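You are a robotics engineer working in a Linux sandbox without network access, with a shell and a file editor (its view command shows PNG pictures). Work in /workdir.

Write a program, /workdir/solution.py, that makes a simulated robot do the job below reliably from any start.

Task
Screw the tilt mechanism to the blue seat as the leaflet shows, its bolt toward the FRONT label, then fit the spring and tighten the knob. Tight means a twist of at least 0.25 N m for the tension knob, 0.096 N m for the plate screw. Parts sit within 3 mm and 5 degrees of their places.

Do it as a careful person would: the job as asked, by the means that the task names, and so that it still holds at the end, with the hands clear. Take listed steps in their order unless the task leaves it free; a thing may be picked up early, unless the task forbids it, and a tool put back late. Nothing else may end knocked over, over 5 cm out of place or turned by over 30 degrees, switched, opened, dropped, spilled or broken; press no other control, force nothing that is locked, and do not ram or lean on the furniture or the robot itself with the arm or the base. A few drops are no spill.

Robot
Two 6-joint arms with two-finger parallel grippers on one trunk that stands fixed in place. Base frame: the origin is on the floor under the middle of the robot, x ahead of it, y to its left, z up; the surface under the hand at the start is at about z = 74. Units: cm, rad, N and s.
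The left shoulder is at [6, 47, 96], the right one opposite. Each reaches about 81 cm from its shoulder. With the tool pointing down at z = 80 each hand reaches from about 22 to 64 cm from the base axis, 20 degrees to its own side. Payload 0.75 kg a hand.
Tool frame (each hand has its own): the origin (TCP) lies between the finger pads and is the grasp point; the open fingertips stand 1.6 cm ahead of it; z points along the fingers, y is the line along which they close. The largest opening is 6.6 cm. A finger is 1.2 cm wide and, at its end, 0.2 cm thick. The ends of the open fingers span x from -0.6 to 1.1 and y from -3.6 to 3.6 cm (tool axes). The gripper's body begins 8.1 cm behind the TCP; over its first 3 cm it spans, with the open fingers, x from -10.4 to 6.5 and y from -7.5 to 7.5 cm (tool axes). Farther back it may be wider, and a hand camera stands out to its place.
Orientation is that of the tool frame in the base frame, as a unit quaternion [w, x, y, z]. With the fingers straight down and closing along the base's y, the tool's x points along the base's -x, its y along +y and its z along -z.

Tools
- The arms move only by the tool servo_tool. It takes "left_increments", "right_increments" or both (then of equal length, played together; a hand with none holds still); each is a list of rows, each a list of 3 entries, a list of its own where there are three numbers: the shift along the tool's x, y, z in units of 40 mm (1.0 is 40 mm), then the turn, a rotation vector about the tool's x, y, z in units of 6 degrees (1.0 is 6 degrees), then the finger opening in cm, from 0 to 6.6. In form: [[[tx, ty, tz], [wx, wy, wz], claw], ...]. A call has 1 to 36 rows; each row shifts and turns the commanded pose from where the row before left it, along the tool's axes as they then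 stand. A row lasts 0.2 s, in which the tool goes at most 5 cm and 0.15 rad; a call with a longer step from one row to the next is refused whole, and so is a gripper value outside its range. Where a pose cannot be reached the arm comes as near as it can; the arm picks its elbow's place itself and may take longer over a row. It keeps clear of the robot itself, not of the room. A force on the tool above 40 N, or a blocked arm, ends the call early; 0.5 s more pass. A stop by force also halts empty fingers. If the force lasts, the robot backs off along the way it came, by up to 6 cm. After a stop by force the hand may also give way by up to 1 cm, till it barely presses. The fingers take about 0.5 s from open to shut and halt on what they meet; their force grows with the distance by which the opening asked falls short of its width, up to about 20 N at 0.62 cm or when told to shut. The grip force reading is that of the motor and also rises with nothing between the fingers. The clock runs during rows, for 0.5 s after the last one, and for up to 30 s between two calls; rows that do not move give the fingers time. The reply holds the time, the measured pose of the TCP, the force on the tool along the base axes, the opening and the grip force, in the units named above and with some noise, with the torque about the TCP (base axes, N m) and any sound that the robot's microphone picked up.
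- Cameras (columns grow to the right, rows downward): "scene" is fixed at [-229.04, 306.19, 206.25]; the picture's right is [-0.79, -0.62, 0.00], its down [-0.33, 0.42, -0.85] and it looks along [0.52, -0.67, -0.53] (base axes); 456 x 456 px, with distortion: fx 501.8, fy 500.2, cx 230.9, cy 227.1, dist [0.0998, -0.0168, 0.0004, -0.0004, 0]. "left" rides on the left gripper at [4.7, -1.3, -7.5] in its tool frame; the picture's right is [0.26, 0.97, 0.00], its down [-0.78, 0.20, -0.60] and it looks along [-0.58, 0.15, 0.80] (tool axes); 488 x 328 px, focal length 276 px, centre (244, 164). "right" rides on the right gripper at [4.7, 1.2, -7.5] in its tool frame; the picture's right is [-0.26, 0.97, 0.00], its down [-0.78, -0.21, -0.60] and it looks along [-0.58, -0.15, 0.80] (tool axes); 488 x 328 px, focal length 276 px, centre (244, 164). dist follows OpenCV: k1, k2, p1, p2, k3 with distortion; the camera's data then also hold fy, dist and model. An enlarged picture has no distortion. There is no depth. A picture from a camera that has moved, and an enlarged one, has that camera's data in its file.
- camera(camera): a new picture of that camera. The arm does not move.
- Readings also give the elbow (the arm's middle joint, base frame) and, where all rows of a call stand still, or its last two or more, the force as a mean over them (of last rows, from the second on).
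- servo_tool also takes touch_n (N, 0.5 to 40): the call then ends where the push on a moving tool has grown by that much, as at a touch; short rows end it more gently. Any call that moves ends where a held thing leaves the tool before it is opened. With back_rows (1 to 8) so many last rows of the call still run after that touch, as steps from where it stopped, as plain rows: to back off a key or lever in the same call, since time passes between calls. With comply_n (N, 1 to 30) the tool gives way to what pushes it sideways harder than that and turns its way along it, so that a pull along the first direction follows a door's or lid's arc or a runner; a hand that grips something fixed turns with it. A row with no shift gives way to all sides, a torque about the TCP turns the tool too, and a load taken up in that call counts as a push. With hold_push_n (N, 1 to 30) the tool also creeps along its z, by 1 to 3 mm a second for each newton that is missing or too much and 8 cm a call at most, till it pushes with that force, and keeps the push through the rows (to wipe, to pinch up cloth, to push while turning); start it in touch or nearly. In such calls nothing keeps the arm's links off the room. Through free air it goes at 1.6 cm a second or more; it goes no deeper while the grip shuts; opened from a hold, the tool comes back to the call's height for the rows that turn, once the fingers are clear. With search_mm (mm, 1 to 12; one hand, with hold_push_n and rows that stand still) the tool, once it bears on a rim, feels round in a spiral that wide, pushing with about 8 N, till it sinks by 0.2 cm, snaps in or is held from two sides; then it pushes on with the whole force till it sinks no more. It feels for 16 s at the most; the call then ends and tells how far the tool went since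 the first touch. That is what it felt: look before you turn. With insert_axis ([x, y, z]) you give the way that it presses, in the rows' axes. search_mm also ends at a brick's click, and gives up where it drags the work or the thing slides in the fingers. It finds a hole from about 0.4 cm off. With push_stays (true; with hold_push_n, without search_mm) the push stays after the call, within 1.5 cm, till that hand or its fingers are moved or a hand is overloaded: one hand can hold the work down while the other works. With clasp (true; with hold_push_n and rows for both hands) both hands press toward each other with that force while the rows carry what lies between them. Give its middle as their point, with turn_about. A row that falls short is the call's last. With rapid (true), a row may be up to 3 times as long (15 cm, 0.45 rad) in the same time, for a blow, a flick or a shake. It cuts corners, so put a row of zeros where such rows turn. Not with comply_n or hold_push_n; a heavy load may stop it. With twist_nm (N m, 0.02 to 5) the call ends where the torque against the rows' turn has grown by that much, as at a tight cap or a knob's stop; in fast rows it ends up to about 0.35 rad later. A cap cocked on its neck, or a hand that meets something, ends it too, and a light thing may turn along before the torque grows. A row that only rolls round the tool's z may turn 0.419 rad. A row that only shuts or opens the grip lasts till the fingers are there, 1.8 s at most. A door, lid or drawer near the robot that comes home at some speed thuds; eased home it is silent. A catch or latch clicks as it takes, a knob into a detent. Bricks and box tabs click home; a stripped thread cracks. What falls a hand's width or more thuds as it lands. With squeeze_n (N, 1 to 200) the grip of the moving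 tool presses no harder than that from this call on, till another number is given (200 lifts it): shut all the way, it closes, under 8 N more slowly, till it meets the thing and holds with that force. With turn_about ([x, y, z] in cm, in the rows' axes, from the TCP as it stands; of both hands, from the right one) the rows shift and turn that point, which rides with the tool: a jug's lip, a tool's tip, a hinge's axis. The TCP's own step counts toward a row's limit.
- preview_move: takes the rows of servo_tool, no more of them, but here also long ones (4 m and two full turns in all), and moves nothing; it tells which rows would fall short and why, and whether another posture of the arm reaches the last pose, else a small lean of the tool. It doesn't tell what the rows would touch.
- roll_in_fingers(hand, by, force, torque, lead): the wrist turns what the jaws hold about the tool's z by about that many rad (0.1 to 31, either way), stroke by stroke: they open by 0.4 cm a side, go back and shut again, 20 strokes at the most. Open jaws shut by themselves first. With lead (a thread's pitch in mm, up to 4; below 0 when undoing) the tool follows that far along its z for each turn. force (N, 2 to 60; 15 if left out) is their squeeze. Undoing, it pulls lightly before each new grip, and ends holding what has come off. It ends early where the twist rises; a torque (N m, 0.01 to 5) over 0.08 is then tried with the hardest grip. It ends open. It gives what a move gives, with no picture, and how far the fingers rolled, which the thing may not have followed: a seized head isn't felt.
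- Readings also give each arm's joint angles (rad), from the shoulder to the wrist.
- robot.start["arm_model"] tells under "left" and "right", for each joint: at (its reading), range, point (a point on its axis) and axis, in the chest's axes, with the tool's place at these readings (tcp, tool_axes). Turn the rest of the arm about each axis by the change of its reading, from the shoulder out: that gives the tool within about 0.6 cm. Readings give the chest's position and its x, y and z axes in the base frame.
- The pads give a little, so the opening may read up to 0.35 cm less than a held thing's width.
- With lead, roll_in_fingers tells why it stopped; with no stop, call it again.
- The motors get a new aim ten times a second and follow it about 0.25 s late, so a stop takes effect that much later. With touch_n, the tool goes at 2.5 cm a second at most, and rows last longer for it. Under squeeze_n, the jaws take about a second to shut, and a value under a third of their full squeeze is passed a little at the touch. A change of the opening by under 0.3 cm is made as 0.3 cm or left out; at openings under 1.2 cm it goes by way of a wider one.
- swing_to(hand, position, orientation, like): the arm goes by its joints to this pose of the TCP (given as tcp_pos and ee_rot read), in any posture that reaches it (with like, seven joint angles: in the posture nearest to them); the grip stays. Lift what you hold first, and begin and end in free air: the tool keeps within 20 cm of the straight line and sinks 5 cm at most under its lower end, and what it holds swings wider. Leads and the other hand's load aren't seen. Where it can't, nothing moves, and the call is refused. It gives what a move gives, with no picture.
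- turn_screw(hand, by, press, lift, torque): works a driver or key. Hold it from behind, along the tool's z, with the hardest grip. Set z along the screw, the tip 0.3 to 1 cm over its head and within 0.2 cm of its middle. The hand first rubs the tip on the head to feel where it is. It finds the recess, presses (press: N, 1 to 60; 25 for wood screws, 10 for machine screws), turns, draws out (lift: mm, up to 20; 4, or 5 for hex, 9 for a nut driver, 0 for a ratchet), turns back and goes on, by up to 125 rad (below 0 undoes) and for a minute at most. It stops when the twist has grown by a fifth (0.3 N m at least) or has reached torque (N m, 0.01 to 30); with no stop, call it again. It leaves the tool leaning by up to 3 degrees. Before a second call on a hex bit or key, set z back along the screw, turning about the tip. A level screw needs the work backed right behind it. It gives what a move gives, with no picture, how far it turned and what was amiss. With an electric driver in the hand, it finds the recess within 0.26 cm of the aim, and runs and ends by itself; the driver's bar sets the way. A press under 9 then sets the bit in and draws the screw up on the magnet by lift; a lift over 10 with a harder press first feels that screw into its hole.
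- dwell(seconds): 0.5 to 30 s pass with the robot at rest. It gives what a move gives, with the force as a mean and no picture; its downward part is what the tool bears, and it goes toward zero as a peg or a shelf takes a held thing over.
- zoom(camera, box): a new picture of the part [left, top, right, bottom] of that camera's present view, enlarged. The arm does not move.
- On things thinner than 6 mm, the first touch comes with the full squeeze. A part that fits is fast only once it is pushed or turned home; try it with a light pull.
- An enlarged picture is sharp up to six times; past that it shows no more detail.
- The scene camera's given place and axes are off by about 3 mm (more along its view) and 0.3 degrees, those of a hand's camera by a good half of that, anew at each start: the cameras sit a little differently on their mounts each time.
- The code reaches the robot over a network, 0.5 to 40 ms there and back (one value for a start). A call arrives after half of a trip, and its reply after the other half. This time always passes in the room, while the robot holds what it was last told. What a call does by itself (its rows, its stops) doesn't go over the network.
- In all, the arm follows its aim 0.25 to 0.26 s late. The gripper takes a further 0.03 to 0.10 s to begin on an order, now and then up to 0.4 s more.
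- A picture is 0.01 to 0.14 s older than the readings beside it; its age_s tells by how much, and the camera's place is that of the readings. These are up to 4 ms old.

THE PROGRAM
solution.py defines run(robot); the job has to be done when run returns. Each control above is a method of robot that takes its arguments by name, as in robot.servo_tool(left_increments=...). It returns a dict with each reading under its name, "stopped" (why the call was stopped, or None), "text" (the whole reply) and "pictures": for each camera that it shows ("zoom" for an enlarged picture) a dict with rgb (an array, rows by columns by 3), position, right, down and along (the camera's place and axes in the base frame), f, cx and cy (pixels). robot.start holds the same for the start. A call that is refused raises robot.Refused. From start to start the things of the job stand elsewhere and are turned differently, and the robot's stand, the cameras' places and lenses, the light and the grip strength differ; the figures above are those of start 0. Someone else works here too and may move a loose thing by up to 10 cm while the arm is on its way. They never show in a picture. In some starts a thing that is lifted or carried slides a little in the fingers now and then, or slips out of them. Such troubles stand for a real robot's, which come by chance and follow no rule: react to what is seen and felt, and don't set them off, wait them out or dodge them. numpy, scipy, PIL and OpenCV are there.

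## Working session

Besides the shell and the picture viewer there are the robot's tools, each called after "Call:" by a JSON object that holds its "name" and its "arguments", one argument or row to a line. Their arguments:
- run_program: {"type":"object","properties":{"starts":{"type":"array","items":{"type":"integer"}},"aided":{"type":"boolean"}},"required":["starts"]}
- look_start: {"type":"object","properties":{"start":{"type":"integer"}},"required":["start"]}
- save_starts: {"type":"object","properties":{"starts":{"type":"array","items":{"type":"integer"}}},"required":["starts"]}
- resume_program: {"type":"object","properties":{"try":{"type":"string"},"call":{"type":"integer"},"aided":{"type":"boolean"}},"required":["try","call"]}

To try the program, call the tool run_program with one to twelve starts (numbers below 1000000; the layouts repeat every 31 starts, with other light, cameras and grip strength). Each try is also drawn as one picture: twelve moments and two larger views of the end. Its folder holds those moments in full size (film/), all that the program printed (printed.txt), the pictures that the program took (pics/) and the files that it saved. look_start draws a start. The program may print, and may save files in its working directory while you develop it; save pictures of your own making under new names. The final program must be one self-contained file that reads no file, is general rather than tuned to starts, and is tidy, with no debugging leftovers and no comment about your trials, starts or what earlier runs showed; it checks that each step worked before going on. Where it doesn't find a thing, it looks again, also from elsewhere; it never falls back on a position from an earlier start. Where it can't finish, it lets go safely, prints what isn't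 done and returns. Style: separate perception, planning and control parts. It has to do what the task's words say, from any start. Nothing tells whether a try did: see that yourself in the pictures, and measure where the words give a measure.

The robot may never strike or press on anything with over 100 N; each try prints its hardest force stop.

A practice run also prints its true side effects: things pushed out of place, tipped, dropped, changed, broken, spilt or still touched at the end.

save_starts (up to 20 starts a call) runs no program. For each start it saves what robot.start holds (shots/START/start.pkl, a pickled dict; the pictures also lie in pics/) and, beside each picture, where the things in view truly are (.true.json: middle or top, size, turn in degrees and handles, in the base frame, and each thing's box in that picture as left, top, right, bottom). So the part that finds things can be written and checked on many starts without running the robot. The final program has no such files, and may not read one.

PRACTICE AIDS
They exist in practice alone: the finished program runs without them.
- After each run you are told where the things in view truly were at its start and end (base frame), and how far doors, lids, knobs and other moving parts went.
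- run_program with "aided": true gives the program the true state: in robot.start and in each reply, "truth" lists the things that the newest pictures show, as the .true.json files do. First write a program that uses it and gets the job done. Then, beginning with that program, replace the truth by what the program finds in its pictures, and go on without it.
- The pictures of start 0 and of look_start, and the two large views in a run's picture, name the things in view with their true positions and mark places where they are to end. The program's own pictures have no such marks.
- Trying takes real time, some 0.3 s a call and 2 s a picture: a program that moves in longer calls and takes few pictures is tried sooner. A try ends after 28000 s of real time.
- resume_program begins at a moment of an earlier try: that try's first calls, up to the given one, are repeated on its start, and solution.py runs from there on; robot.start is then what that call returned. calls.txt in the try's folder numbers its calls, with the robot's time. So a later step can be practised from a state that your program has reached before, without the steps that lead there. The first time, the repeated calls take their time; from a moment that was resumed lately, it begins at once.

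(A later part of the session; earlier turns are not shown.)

```bash
cd /workdir; ls; wc -l src/*.py dev/rec2.py dev/off.py; cat src/10_geometry.py
```

```text
D.pkl
ck.sh
dev
last.sh
lg.py
m1.png
m2.png
mk.sh
mm.py
mont.py
o.txt
old
par.sh
pics
runs
sh.sh
shots
solution.py
src
start0
t1.py
t10.py
t11.py
t12.py
t13.py
t14.py
t15.py
t16.py
t17.py
t18.py
t19.py
t2.py
t20.py
t21.py
t22.py
t23.py
t24.py
t25.py
t26.py
t27.py
t3.py
t4.py
t5.py
t6.py
t7.py
t8.py
t9.py
tab.py
tab2.py
  230 src/10_geometry.py
  260 src/20_vision.py
   88 src/25_parts.py
  132 src/30_perception.py
  239 src/40_planning.py
  249 src/50_control.py
  127 src/60_task.py
  150 src/62_mechanism.py
   51 dev/rec2.py
   53 dev/off.py
 1579 total
import itertools
import math

import cv2
import numpy as np
from scipy.optimize import least_squares
from scipy.spatial import ConvexHull
from scipy.spatial.transform import Rotation

# ======================================================================================
# Geometry and arm kinematics (cm, rad)
# ======================================================================================

UP = np.array([0.0, 0.0, 1.0])
DOWN = np.diag([-1.0, 1.0, -1.0])
deg = math.radians


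class Failure(Exception):
    """A step could not be done."""


def rot_x(a):
    c, s = math.cos(a), math.sin(a)
    return np.array([[1.0, 0, 0], [0, c, -s], [0, s, c]])


def rot_y(a):
    c, s = math.cos(a), math.sin(a)
    return np.array([[c, 0, s], [0, 1.0, 0], [-s, 0, c]])


def rot_z(a):
    c, s = math.cos(a), math.sin(a)
    return np.array([[c, -s, 0], [s, c, 0], [0, 0, 1.0]])


def exp_rot(v):
    return cv2.Rodrigues(np.asarray(v, float).reshape(3, 1))[0]


def log_rot(R):
    return Rotation.from_matrix(R).as_rotvec()


def nearest_rotation(M):
    u, _, vt = np.linalg.svd(M)
    return u @ vt


def unit(v):
    return np.asarray(v, float) / np.linalg.norm(v)


def norm(v):
    return float(np.linalg.norm(v))


def wrap(a, period=2 * math.pi):
    return (a + period / 2) % period - period / 2


def turn_between(a, b):
    """The shortest rotation that takes direction a to direction b."""
    a, b = unit(a), unit(b)
    axis = np.cross(a, b)
    return exp_rot(axis / max(norm(axis), 1e-12) * math.atan2(norm(axis), a @ b))


class Pose:
    """A rigid placement: x -> R x + p."""

    def __init__(self, p=(0.0, 0.0, 0.0), R=None):
        self.p = np.array(p, float)
        self.R = np.eye(3) if R is None else np.array(R, float)

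    def __call__(self, points):
        return np.asarray(points, float) @ self.R.T + self.p

    def __matmul__(self, other):
        return Pose(self(other.p), self.R @ other.R)

    def inverse(self):
        return Pose(-self.R.T @ self.p, self.R.T)

    def shifted(self, offset):
        return Pose(self.p + np.asarray(offset, float), self.R)

    def nudged(self, v):
        """Shifted by v[:3] and turned about its own origin by the rotation vector v[3:]."""
        return Pose(self.p + v[:3], exp_rot(v[3:6]) @ self.R)

    def turned_about(self, point, R):
        return Pose(point + R @ (self.p - point), R @ self.R)

    def toward(self, other, share):
        return self.nudged(np.r_[other.p - self.p, log_rot(other.R @ self.R.T)] * share)

    @property
    def yaw(self):
        return math.atan2(self.R[1, 0], self.R[0, 0])


def leaning(azimuth, lean, roll=0.0):
    """A tool orientation: leaned from straight down toward an azimuth, then rolled about its z."""
    return rot_z(azimuth) @ rot_y(-lean) @ DOWN @ rot_z(roll)


class Arm:
    """One arm. Joint vectors are motor readings; the calibration maps them to true poses."""

    LOW = np.array([-3.054, -1.815, 0.035, -3.054, -1.833, -3.054])
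    HIGH = np.array([3.054, 1.222, 3.107, 3.054, 2.199, 3.054])
    # Spread of the calibration: joint zeros, shift and tilt of the base, shift and turn of the camera.
    SPREAD = np.array([0.015, 0.01, 0.01, 0.03, 0.03, 0.05, 0.15, 0.15, 0.2] + [0.006] * 2 + [0.22] * 3 + [0.003] * 3)

    def __init__(self, name, start):
        model = start["arm_model"][name]
        points = np.array(model["point"])
        self.name = name
        self.side = 1.0 if name == "right" else -1.0
        self.shoulder = np.round(points[1] + start["chest position"], 1)
        self.upper = np.array([5.96, 0.0, 30.0])
        self.fore = 30.0
        self.hand = 19.97
        s = self.side
        self.nominal_mount = Pose([4.714, 1.25 * s, -7.51], nearest_rotation(
            [[-0.2563 * s, -0.7760, -0.5764], [0.9666, -0.2057 * s, -0.1529 * s], [0.0, -0.5963, 0.8028]]))
        self.calibrate(np.zeros(len(self.SPREAD)))

    def calibrate(self, values):
        self.values = np.array(values)
        self.zero = self.values[:6]
        tilt = exp_rot([values[9], values[10], 0.0])
        self.base = Pose(self.shoulder + values[6:9] - tilt @ self.shoulder, tilt)
        self.mount = self.nominal_mount.nudged(self.values[11:17])

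    def chain(self, q):
        """Nominal tool pose, a point on each joint's axis, and the axes."""
        s = self.side
        R1 = rot_z(s * q[0])
        R2 = R1 @ rot_y(q[1])
        R3 = R2 @ rot_y(q[2])
        R4 = R3 @ rot_z(s * q[3])
        R5 = R4 @ rot_y(q[4])
        R6 = R5 @ rot_z(s * q[5])
        elbow = self.shoulder + R2 @ self.upper
        wrist = elbow + R3[:, 2] * self.fore
        points = np.array([self.shoulder, self.shoulder, elbow, wrist, wrist, wrist])
        axes = np.array([s * UP, R1[:, 1], R1[:, 1], s * R3[:, 2], R4[:, 1], s * R5[:, 2]])
        return Pose(wrist + R6[:, 2] * self.hand, R6), points, axes

    def links(self, postures):
        """For many postures at once: true elbows, wrists and tool orientations."""
        q = np.atleast_2d(postures) + self.zero
        s = self.side
        upper = Rotation.from_euler("ZY", np.c_[s * q[:, 0], q[:, 1]]).as_matrix()
        fore = Rotation.from_euler("ZY", np.c_[s * q[:, 0], q[:, 1] + q[:, 2]]).as_matrix()
        tool = fore @ Rotation.from_euler("ZYZ", q[:, 3:] * [s, 1, s]).as_matrix()
        elbow = self.shoulder + upper @ self.upper
        return self.base(elbow), self.base(elbow + fore[:, :, 2] * self.fore), self.base.R @ tool

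    def tool(self, q):
        return self.base @ self.chain(q + self.zero)[0]

    def camera(self, q):
        return self.tool(q) @ self.mount

    def jacobian(self, q, point=(0.0, 0.0, 0.0)):
        pose, points, axes = self.chain(q)
        return np.vstack([np.cross(axes, pose(point) - points).T, axes.T])

    def weight(self, q):
        """The torque (N m) that the arm's own weight puts on each joint."""
        pose, points, axes = self.chain(q)
        parts = (0.3 * points[1] + 0.7 * points[2], 7.8, 2), ((points[2] + points[3]) / 2, 5.4, 3), \
            (pose([-0.5, 0, -11]), 7.4, 6)
        return sum((np.cross(place - points, -newtons * UP) * axes).sum(1) * (np.arange(6) < joints)
                   for place, newtons, joints in parts) / 100

    def joints_of(self, reply):
        """The joint readings, sharpened by the finer reading of the tool's pose."""
        q = np.delete(np.array(reply[self.name + "_joint angles"], float), 2)
        w, x, y, z = reply[self.name + "_ee_rot"]
        pose, J = self.chain(q)[0], self.jacobian(q)
        turn = log_rot(Rotation.from_quat([x, y, z, w]).as_matrix() @ pose.R.T)
        A = np.vstack([J[:3] / 0.012, J[3:] / 0.0008, np.eye(6) / 0.0006])
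        b = np.r_[(reply[self.name + "_tcp_pos"] - pose.p) / 0.012, turn / 0.0008, np.zeros(6)]
        return q + np.linalg.lstsq(A, b, rcond=None)[0]

    def postures(self, pose, margin=0.05):
        """The elbow-up joint vectors that put the tool at a true pose."""
        pose = self.base.inverse() @ pose
        d = pose.p - pose.R[:, 2] * self.hand - self.shoulder
        length, offset = norm(self.upper), math.atan2(self.upper[0], self.upper[2])
        c = (d @ d - length ** 2 - self.fore ** 2) / (2 * length * self.fore)
        if abs(c) >= 1:
            return []
        bend, pan = math.acos(c), math.atan2(d[1], d[0])
        lift = (math.atan2(math.hypot(d[0], d[1]), d[2]) - offset
                - math.atan2(self.fore * math.sin(bend), length + self.fore * c))
        M = (rot_z(pan) @ rot_y(lift + bend + offset)).T @ pose.R
        found = []
        for k in (1.0, -1.0):
            q = np.array([self.side * pan, lift, bend + offset,
                          self.side * math.atan2(k * M[1, 2], k * M[0, 2]),
                          k * math.acos(min(1.0, max(-1.0, M[2, 2]))),
                          self.side * math.atan2(k * M[2, 1], -k * M[2, 0])])
            if (q > self.LOW + margin).all() and (q < self.HIGH - margin).all():
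                found.append(q - self.zero)
        return found

    def between(self, a, b, count):
        """Postures from a to b on which the tool turns evenly about one axis; None if the wrist cannot follow."""
        path = np.linspace(a, b, count) + self.zero
        begin, end = self.chain(path[0])[0].R, self.chain(path[-1])[0].R
        tool = Rotation.from_rotvec(np.outer(np.linspace(0, 1, count), log_rot(end @ begin.T))).as_matrix() @ begin
        fore = Rotation.from_euler("ZY", np.c_[self.side * path[:, 0], path[:, 1] + path[:, 2]]).as_matrix()
        M, k = fore.transpose(0, 2, 1) @ tool, math.copysign(1.0, path[0, 4])
        path[:, 3] = self.side * np.arctan2(k * M[:, 1, 2], k * M[:, 0, 2])
        path[:, 4] = k * np.arccos(M[:, 2, 2].clip(-1, 1))
        path[:, 5] = self.side * np.arctan2(k * M[:, 2, 1], -k * M[:, 2, 0])
        path -= self.zero
        smooth = np.abs(np.diff(path, axis=0)).max() < 0.5 and norm(path[-1] - b) < 0.01
        return path if smooth and (path > self.LOW + 0.02).all() and (path < self.HIGH - 0.02).all() else None

    def solve(self, pose, near, margin=0.05):
        """The posture for a pose that lies nearest to another one, or None."""
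        return min(self.postures(pose, margin), key=lambda q: norm(q - near), default=None)
```

```bash
cd /workdir; cat src/50_control.py
```

```text
# ======================================================================================
# Control
# ======================================================================================

class Dropped(Failure):
    """What a hand held has left it."""


class Bumped(Failure):
    """A move was ended by something in its way."""


class Link:
    """The connection to the robot; keeps the newest readings."""

    def __init__(self, robot):
        self.robot = robot
        self.reading = robot.start
        self.at_rest = True

    def call(self, tool, **arguments):
        reply = getattr(self.robot, tool)(**arguments)
        if "left_tcp_pos" in reply:
            self.reading = reply
            self.at_rest = tool == "dwell"
        return reply


class Hand:
    """Moves one arm, making up for the sag and the friction of its soft joints."""

    OPEN = 6.6
    STIFFNESS = np.array([70.0, 270.0, 200.0, 55.0, 150.0, 30.0]) * 100   # N cm per rad
    SAG = np.array([0.0, 3.1, 2.5, 11.0, 7.0, 0.0]) / 1000                # rad per N m of the arm's weight
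    FRICTION = np.array([2.8, 2.3, 2.0, 2.5, 3.3, 2.8]) / 1000            # rad by which a moving joint trails
    GRIND = np.array([0.0, 1.7, 1.8, 8.0, 1.5, 0.0]) / 1000               # more of that per N m that it bears

    def __init__(self, link, name, obstacles):
        self.link = link
        self.name = name
        self.arm = Arm(name, link.robot.start)
        self.body = Body(self.arm)
        self.planner = Planner(self.body, obstacles)
        self.opening = self.OPEN
        self.bias = np.zeros(6)
        self._joints = None, None
        self.command = self.q

    # ---- readings

    @property
    def q(self):
        if self._joints[0] is not self.link.reading:
            self._joints = self.link.reading, self.arm.joints_of(self.link.reading)
        return self._joints[1]

    @property
    def pose(self):
        return self.arm.tool(self.q)

    @property
    def gap(self):
        return self.link.reading[self.name + "_finger_gap"]

    def cover(self):
        """Centres and radii of spheres that cover the arm and its gripper."""
        centres, radii = self.body.spheres(self.q, load=False)
        return centres[0], radii

    def rest(self, seconds=0.5):
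        """Stands still; gives the mean force on the tool."""
        reply = self._check(self.link.call("dwell", seconds=seconds))
        return np.array(reply.get(self.name + "_mean force", reply[self.name + "_force"]))

    # ---- single calls

    def _check(self, reply):
        if reply["stopped"]:
            self.command = self.q
            kind = Dropped if "left the tool" in reply["stopped"] else Bumped
            raise kind(f"{self.name} hand: {reply['stopped']}")
        return reply

    def aim(self, command, splits=3):
        """Sends the joints straight to a command."""
        pose = self.arm.chain(command)[0]
        try:
            reply = self.link.call("swing_to", hand=self.name, position=pose.p.tolist(),
                                   orientation=np.roll(Rotation.from_matrix(pose.R).as_quat(), 1).tolist(),
                                   like=np.insert(command, 2, 0.0).tolist())
        except self.link.robot.Refused as refusal:
            if not splits:
                raise Failure(f"{self.name} hand: {refusal}")
            self.aim((self.command + command) / 2, splits - 1)
            return self.aim(command, splits - 1)
        self.command = np.array(command)
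        return self._check(reply)

    def play(self, rows, **options):
        for i in range(0, len(rows), 36):
            reply = self._check(self.link.call("servo_tool", **{self.name + "_increments": rows[i:i + 36]}, **options))
        return reply

    def grip(self, opening, rows=3, **options):
        """Opens or shuts the fingers; gives the gap."""
        self.opening = opening
        self.play([[[0, 0, 0], [0, 0, 0], opening]] * rows, **options)
        self.body.opening = self.gap
        return self.gap

    def picture(self, around=None, span=None):
        """A picture of this hand's camera; with a point and a span (cm), enlarged to show that much round it."""
        if not self.link.at_rest:
            self.rest()
        view = View(self.arm, self.q, self.gap)
        zoom = 1.0 if around is None else min(6.0, SIZE[1] * view.grain(around) / span)
        if zoom < 1.2:
            reply = self.link.call("camera", camera=self.name)
        else:
            corner = np.clip(view.project(around) - SIZE / zoom / 2, 0, SIZE - SIZE / zoom)
            reply = self.link.call("zoom", camera=self.name, box=[*corner.tolist(), *(corner + SIZE / zoom).tolist()])
        return View(self.arm, self.q, self.gap, next(iter(reply["pictures"].values())), self.planner.other.cover())

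    # ---- moves

    def offset(self, q, sense, point=(0.0, 0.0, 0.0), push=(0.0, 0.0, 0.0)):
        """By how much to overshoot a posture when the joints move in a sense and a point of the tool pushes."""
        own = self.arm.weight(q)
        extra = (self.arm.jacobian(q)[2] * self.body.weight + self.arm.jacobian(q, point)[:3].T @ push)
        friction = self.FRICTION + self.GRIND * np.abs(own - extra / 100)
        return self.bias - self.SAG * own + extra / self.STIFFNESS + sense * friction

    def move(self, q):
        """A straight joint move."""
        moved = q - self.q
        self.aim(q + self.offset(q, np.clip(moved / 0.003, -1, 1)))

    def lead(self, commands):
        """Sends the joints smoothly through close-set commands, the first being the present one."""
        poses, rows = [self.arm.chain(q)[0] for q in commands], []
        for i, (a, b) in enumerate(zip(poses, poses[1:])):
            ease = 2 if i in (0, len(poses) - 2) else 1
            parts = ease * math.ceil(max(norm(b.p - a.p) / 3, norm(log_rot(a.R.T @ b.R)) / 0.12, 0.1))
            for k in range(parts):
                step = a.toward(b, k / parts).inverse() @ a.toward(b, (k + 1) / parts)
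                rows.append([(step.p / 4).tolist(), (log_rot(step.R) / deg(6)).tolist(), self.opening])
        self.command = commands[-1]
        self.play(rows)

    def follow(self, path):
        """Goes smoothly through close-set postures, the first being the present one."""
        self.lead([self.command] + [b + self.offset(b, np.clip((b - a) / 0.002, -1, 1)) for a, b in zip(path, path[1:])])

    def travel(self, goal, ignore=()):
        """Goes to a posture by a planned path; a hand that holds something keeps its tilt."""
        steady = len(self.body.load) > 0
        path = self.planner.route(self.q, goal, steady, ignore)
        if path is None:
            raise Failure(f"no free path for the {self.name} hand")
        self.bias *= 0.5
        for a, b in zip(path, path[1:]):
            if steady:
                self.follow(self.planner.leg(a, b, steady))
            else:
                parts = math.ceil(max(self.planner.distance(a, b) / 45, np.abs(b - a).max() / 1.6, 0.1))
                for q in np.linspace(a, b, parts + 1)[1:]:
                    self.move(q)

    def posture(self, pose):
        """The posture for a pose close by."""
        q = self.arm.solve(pose, self.q, 0.0)
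        if q is None or np.abs(q - self.q).max() > 1.0:
            raise Failure(f"the {self.name} hand cannot reach {pose.p.round(1)} from where it is")
        return q

    def slide(self, goal, step=1.5):
        """Goes to a pose along a straight line."""
        path = self.planner.line(self.q, goal, step)
        if path is None:
            raise Failure(f"the {self.name} hand cannot reach {goal.p.round(1)} in a straight line")
        self.follow(path)

    def approach(self, goal, point=(0.0, 0.0, 0.0), way=-UP, within=0.04, tries=8):
        """Comes up to a pose along a way, again and again, until a point of the tool lands true."""
        q = self.posture(goal)
        rate = np.linalg.solve(self.arm.jacobian(q), np.r_[way, 0, 0, 0])
        sense = np.where(rate < 0, -1.0, 1.0)
        back = q - sense * np.clip(np.abs(rate), 0.012, 0.1)
        for attempt in range(tries):
            self.aim(back + self.offset(back, -sense))
            self.aim(q + self.offset(q, sense))
            self.bias += (q - self.q) / (attempt + 1.2)
            miss = self.pose(point) - goal(point)
            aside = norm(miss - way * (miss @ way))
            if aside < within * (1 + 0.1 * attempt) and abs(miss @ way) < 0.15:
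                break
        return aside

    def trim(self, q, joints, within=0.025, tries=8):
        """Brings some joints to a posture's values, each from one side, and again those that miss; the rest stay put."""
        lever = np.linalg.norm(self.arm.jacobian(q)[:3], axis=0).clip(13)
        chosen = np.isin(np.arange(6), joints)
        for attempt in range(tries):
            off = chosen & (np.abs(q - self.q) * lever > within * (1 + 0.1 * attempt))
            print('      trim', ((self.q - q) * lever).round(3))
            if not off.any():
                break
            self.aim(np.where(off, q - 0.008 + self.offset(q, -1), self.command))
            self.aim(np.where(off, q + self.offset(q, 1), self.command))
            self.bias += off * (q - self.q) / (attempt + 1.2)

    def bend(self, angle):
        """Bends the elbow slowly; the other joints stay put."""
        goal = self.q + [0, 0, angle, 0, 0, 0]
        change = (goal + self.offset(goal, np.sign(angle)) - self.command) * [0, 0, 1, 0, 0, 0]
        self.lead(np.linspace(self.command, self.command + change, 7))

    def step(self, goal, way=-UP, point=(0.0, 0.0, 0.0), push=0.0):
        """A short move along a way, after an approach; push is the force (N) to keep up along that way."""
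        q = self.posture(goal)
        rate = np.linalg.solve(self.arm.jacobian(q), np.r_[way, 0, 0, 0])
        self.aim(q + self.offset(q, np.clip(rate / 0.002, -1, 1), point, push * way))

    def feel_toward(self, goal, way, stride, limit, point=(0.0, 0.0, 0.0), length=None):
        """Steps along a way to a pose until something pushes back with limit (N). Gives the distance that is left."""
        length = (goal(point) - self.pose(point)) @ way if length is None else length
        free = []
        for left in np.linspace(length, 0, max(2, math.ceil(length / stride) + 1))[1:]:
            self.step(goal.shifted(-left * way), way, point)
            free.append(-self.rest() @ way)
            short = (goal(point) - self.pose(point)) @ way
            if free[-1] - min(free) > limit or short - left > 0.12 + limit / 25:
                break
        return short

    def relax(self):
        """Stops pushing on whatever the hand touches."""
        self.aim(self.q + self.offset(self.q, np.zeros(6)))

    def hold(self, spheres, frame, weight=0.0):
        """Notes that the hand now holds a thing that lies at a frame."""
        spheres = np.array(spheres, float)
        self.body.load = np.c_[(self.pose.inverse() @ frame)(spheres[:, :3]), spheres[:, 3]]
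        self.body.weight = weight

    def release(self, opening):
        self.body.load, self.body.weight = np.zeros((0, 4)), 0.0
        self.grip(opening)
```

```bash
cd /workdir; cat src/60_task.py src/62_mechanism.py
```

```text
# ======================================================================================
# The job
# ======================================================================================

class Bench:
    """The two hands, what is known of the things, and the ways to look at them."""

    MIDDLE = np.array([50.0, 2.0, Seat.TOP])
    UNSEEN = ("unseen on the left", "unseen on the right")

    def __init__(self, robot):
        self.link = Link(robot)
        self.obstacles = {
            "table": [Box([12, -300, 0], [300, 300, TABLE])],
            "seat": [Box([18, -25, TABLE], [85, 30, Seat.TOP])],
            "leaflet": [Box([62, -40, TABLE], [300, 40, 103])],
            "unseen on the left": [Box([25, 18, TABLE], [90, 62, 86])],
            "unseen on the right": [Box([15, -52, TABLE], [90, -12, 80]), Box([40, -52, TABLE], [90, -20, 98])]}
        self.left, self.right = (Hand(self.link, name, self.obstacles) for name in ("left", "right"))
        self.left.planner.other, self.right.planner.other = self.right, self.left
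        self.seat = None
        self.places = {}

    def other(self, hand):
        return hand.planner.other

    def park(self, hand):
        """Takes an empty hand out of the other one's way."""
        spot = hand.arm.shoulder + [26, -hand.arm.side * 2, 16]
        hand.travel(hand.arm.solve(Pose(spot, DOWN), np.zeros(6)))

    def watch(self, hand, points, distance, slant, times=1, views=4, ignore=()):
        """Goes from vantage to vantage until each point has been shown so many times; yields at each."""
        points, ignore = points.reshape(-1, 3), self.UNSEEN + tuple(ignore)
        postures = [q for k in hand.planner.random.integers(len(points), size=6) for q in hand.planner.vantages(
            (points[k] + points.mean(0)) / 2, distance, slant, 10)]
        shown = np.array([hand.planner.in_sight(q, points, ignore) for q in postures]).reshape(-1, len(points))
        wanted, eyes = np.full(len(points), times), []
        for _ in range(views):
            gains = (shown * (wanted > 0)).mean(1) / max((wanted > 0).mean(), 0.2)
            for i, q in enumerate(postures):
                sight = unit(hand.arm.camera(q).p - points.mean(0))
                likeness = max((max(0.0, 1 - norm(sight - eye) / 0.6) for eye in eyes), default=0.0)
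                gains[i] *= (1 - 0.7 * likeness) / (1 + hand.planner.distance(q, hand.q) / 500)
            if not postures or gains.max() < 0.1:
                return
            best = int(gains.argmax())
            if hand.planner.route(hand.q, postures[best]) is not None:
                hand.travel(postures[best])
                eyes.append(unit(hand.arm.camera(hand.q).p - points.mean(0)))
                wanted -= shown[best]
                yield
            shown[best] = False

    # ---- loose things

    def note(self, kind, pose):
        self.places[kind] = pose
        self.obstacles[kind.NAME] = [Box(low, high, pose) for low, high in kind.BOXES]

    def survey(self, hand, centre, half, ignore=()):
        """Pictures that together show a square of the table or the seat."""
        region = centre + grid(np.linspace(-half, half, 9), np.linspace(-half, half, 9), 1.0)
        return [hand.picture() for _ in self.watch(hand, region, (30, 44), (0, deg(40)), 2, 5, ignore)]

    def find(self, hand, kind, centres, half):
        """Looks for a thing within half of one of some centres, from ever new places."""
        for attempt in range(3):
            views = self.survey(hand, centres[0], half + 3 * attempt, [kind.NAME])
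            for centre in centres if views else ():
                pose = locate(views, kind, centre, half + 6 + 3 * attempt)
                if pose is not None:
                    return self.note(kind, pose)
        raise Failure(f"the {kind.NAME} was not found")

    def check(self, kind, views, half=1.5):
        """Finds a thing at about its noted place. Gives how far it has shifted, or None if it is not there."""
        old = self.places[kind]
        pose = locate(views, kind, old.p, half, old.yaw, 0.25)
        if pose is None:
            return None
        self.note(kind, pose)
        return norm(pose.p - old.p)

    # ---- the seat, and the arms' errors

    def set_seat(self, pose):
        self.seat = pose
        self.obstacles["seat"] = [Box([-18, -19, -5.8], [18, 19, 0], pose)]
        self.obstacles["leaflet"] = [Box([pose.p[0] + behind, pose.p[1] - 38, TABLE], [300, pose.p[1] + 38, top])
                                     for behind, top in ((20, 79), (23, 86), (26, 102))]

    def spot_seat(self, hand):
        """Finds the seat's inserts anywhere before the robot."""
        region = self.MIDDLE + grid(np.linspace(-17, 17, 7), np.linspace(-14, 14, 7))
        for _ in self.watch(hand, region, (34, 46), (0, deg(45)), times=6, views=8, ignore=("leaflet",)):
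            seat = seat_from_nuts(find_nuts(hand.picture(), self.MIDDLE, 34))
            if seat is not None:
                return seat
        raise Failure("the seat's inserts were not found")

    def calibrate(self):
        """Looks at the seat's inserts from many postures, to learn the seat's place and both arms' errors."""
        self.park(self.right)
        for _ in range(3):
            self.set_seat(self.spot_seat(self.left))
            calibration = Calibration([self.left.arm, self.right.arm])
            for hand in (self.left, self.right):
                self.park(self.other(hand))
                holes = self.seat(Seat.HOLES)
                postures = hand.planner.vantages(self.seat.p, (24, 40), (0, deg(62)), 50, margin=4.5)
                for hole in holes:
                    postures += hand.planner.vantages(hole, (14, 22), (0, deg(62)), 8, margin=4.5)
                for q in hand.planner.in_order(hand.q, calibration.telling(hand.arm, postures, holes, 12)):
                    if hand.planner.route(hand.q, q) is not None:
                        hand.travel(q)
                        view = hand.picture()
                        if calibration.add(view, self.seat, find_nuts(view, self.seat.p, 18)):
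                            self.seat, errors = calibration.solve(self.seat)
            views = [view for view, _, _ in calibration.sightings]
            side = label_side(views, self.seat)
            if side and min(sum(view.arm is arm for view in views) for arm in calibration.arms) >= 8 \
                    and np.percentile(errors, 90) < 1.2:
                self.set_seat(self.seat @ Pose(R=rot_z(0 if side > 0 else math.pi)))
                return errors
        raise Failure("the pictures of the seat do not agree")


class MechanismStep:
    """Carries the mechanism onto the seat and lines its holes up with the inserts."""

    GOOD, FAIR = 0.055, 0.085
    LIFTING_REACH = 35.0

    def __init__(self, bench):
        self.bench = bench
        self.hand = bench.left

    @property
    def place(self):
        return self.bench.places[Mechanism]

    def lifting_place(self):
        """Where the mechanism is near enough to the shoulder to be lifted high."""
        out = (self.place.p - self.hand.arm.shoulder) * [1, 1, 0]
        return self.place.shifted(-unit(out) * max(0.0, norm(out) - self.LIFTING_REACH))

    def plan_carry(self):
        """A grip, the postures over the mechanism and over the seat, and the place nearest its own that they reach."""
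        seat, hand, options = self.bench.seat, self.hand, []
        for grip, short in itertools.product(Mechanism.HOUSING_GRIPS, (0, 2, 4, 6, 8, 10)):
            place = seat.shifted(short * unit((hand.arm.shoulder - seat.p) * [1, 1, 0]))
            stands = (hand.planner.stands(pose @ grip, -UP, back, [Mechanism.NAME])
                      for pose, back in ((self.place, 8.0), (self.lifting_place(), 9.0), (place, 2.5)))
            for take, lift, put in itertools.product(*stands):
                if min(take[1][4] * lift[1][4], lift[2][4] * put[1][4]) > 0 and abs(take[1] - put[1]).max() < 3.5:
                    cost = max(take[0], lift[0], put[0]) + 2 * (1 + grip.R[2, 2]) + 0.1 * short + (short > 0)
                    options.append((cost, grip, take[2], put[2], place))
        if not options:
            raise Failure("no grip carries the mechanism to the seat")
        return min(options, key=lambda option: option[0])[1:]

    def plan_shift(self):
        """A grip that reaches from where the mechanism lies on the seat to its place, its width, and the posture over it."""
        planner, options = self.hand.planner, []
        for grips, width, ignore, cost in ((Mechanism.HOUSING_GRIPS, Mechanism.WIDTH, [Mechanism.NAME], 0),
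                                           (Mechanism.SOCKET_GRIPS, Mechanism.SOCKET, [], 1.5)):
            for grip in grips:
                takes, puts = (planner.stands(pose @ grip, -UP, 4.0, ignore) for pose in (self.place, self.bench.seat))
                options += [(max(take[0], put[0]) + 2 * (1 + grip.R[2, 2]) + cost * (1 + abs(grip.R[1, 1])), grip, width, take[2])
                            for take in takes for put in puts if abs(take[1] - put[1]).max() < 1.5]
        if not options:
            raise Failure("no grip reaches the mechanism on the seat")
        return min(options, key=lambda option: option[0])[1:]

    def take(self, grip, width):
        """Grips the mechanism from just above; gives the grip as it came out, or None."""
        hand = self.hand
        hand.approach((self.place @ grip).shifted(2.5 * UP), within=0.05, tries=4)
        hand.slide(self.place @ grip, 0.6)
        before = hand.pose.p
        if abs(hand.grip(0.0) - width) > 0.3:
            print('gap', hand.gap)
            self.let_go()
            return None
        print('gap', hand.gap, before - (self.place @ grip).p, hand.pose.p - (self.place @ grip).p)
        hand.hold(Mechanism.SPHERES, self.place, Mechanism.WEIGHT)
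        return self.place.inverse() @ hand.pose

    def let_go(self):
        self.hand.release(Hand.OPEN)
        self.hand.slide(self.hand.pose.shifted(4 * UP))

    def carry(self):
        """Brings the mechanism from the table onto the seat."""
        bench, hand = self.bench, self.hand
        for _ in range(5):
            grip, over, target, place = self.plan_carry()
            hand.travel(over)
            shift = bench.check(Mechanism, [hand.picture()])
            if shift is None:
                bench.find(hand, Mechanism, [self.place.p], 14)
            elif shift < 1.0 and (grip := self.take(grip, Mechanism.WIDTH)):
                break
        else:
            raise Failure("the mechanism could not be gripped")
        del bench.obstacles[Mechanism.NAME]
        hand.body.weight = Mechanism.WEIGHT / 3
        hand.slide(self.lifting_place() @ grip)
        hand.body.weight = Mechanism.WEIGHT
        hand.slide((self.lifting_place() @ grip).shifted(9 * UP))
        hand.travel(target)
        self.set_down(place, grip)

    def shift(self):
        """Lifts the mechanism just off the seat and sets it down at its place."""
        grip, width, over = self.plan_shift()
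        print('shift', grip.R[:, 2], width)
        self.hand.travel(over)
        if grip := self.take(grip, width):
            self.hand.bend(-0.025)
            self.set_down(self.bench.seat, grip)

    def set_down(self, place, grip):
        """So far out the shoulder can only sink: it goes first, a slight tilt makes up for its miss, the elbow goes last."""
        hand = self.hand
        axis = hand.arm.chain(hand.posture(place @ grip))[2][1]
        postures = [hand.arm.solve((place @ grip).turned_about(place.p, exp_rot(tilt * axis)), hand.q, 0.0)
                    for tilt in np.linspace(-0.025, 0.025, 51)]
        hover = np.array([0, 0, -0.025, 0, 0, 0])
        ahead = hand.posture(place @ grip) + hover - [0, 0.002, 0, 0, 0, 0]
        if ahead[1] > hand.q[1] + 0.004:
            hand.follow(np.linspace(hand.q, ahead, 4 + int(hand.planner.distance(hand.q, ahead))))
        k = min(range(len(postures)), key=lambda i: 1 if postures[i] is None else abs(postures[i][1] - hand.q[1]))
        goal = postures[k]
        print('tilt', k - 25, hand.q - goal)
        hand.trim(goal, [0, 3, 4, 5])
        print('trimmed', hand.q - goal)
        hand.bend(goal[2] - hand.q[2] - 0.001)
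        print('bent', hand.q - goal, hand.rest(), (hand.pose @ grip.inverse()).p - place.p, (hand.pose @ grip.inverse()).yaw - place.yaw)
        lies = hand.pose @ grip.inverse()
        self.bench.note(Mechanism, Pose([*lies.p[:2], Seat.TOP], rot_z(lies.yaw)))
        self.let_go()

    def measure(self):
        """Finds the mechanism on the seat by its holes; gives how far the worst one lies from its insert."""
        bench, hand, model, found = self.bench, self.hand, [], []
        for hole in Seat.HOLES:
            spot = self.place(hole)
            for _ in bench.watch(hand, spot + grid([-1, 1], [-1, 1], 0.3), (14, 24), (0, deg(25)), 3, 3):
                view = hand.picture(spot, 3.5)
                point = find_hole(view, spot, 1.0)
                if point is not None:
                    print('   hole', point - spot, bore_shows(view, point, bench.seat(hole)))
                    model.append(hole)
                    found.append(point)
                    break
        if len(found) < 3:
            raise Failure("the mechanism's holes are not seen")
        bench.note(Mechanism, fit_level(np.array(model), np.array(found)))
        print('residual', (self.place(model) - found)[:, :2].round(2).tolist(), self.place.p - bench.seat.p, self.place.yaw - bench.seat.yaw)
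        return np.linalg.norm(self.place(Seat.HOLES) - bench.seat(Seat.HOLES), axis=1).max()

    def run(self):
        bench = self.bench
        bench.park(bench.right)
        bench.find(self.hand, Mechanism, [np.array([bench.seat.p[0], 40.0, TABLE])], 16)
        del bench.obstacles["unseen on the left"]
        self.carry()
        for attempt in range(8):
            miss = self.measure()
            print('MISS', miss)
            if miss < (self.GOOD if attempt < 4 else self.FAIR):
                return
            self.shift()
        raise Failure("the mechanism's holes could not be lined up")
```

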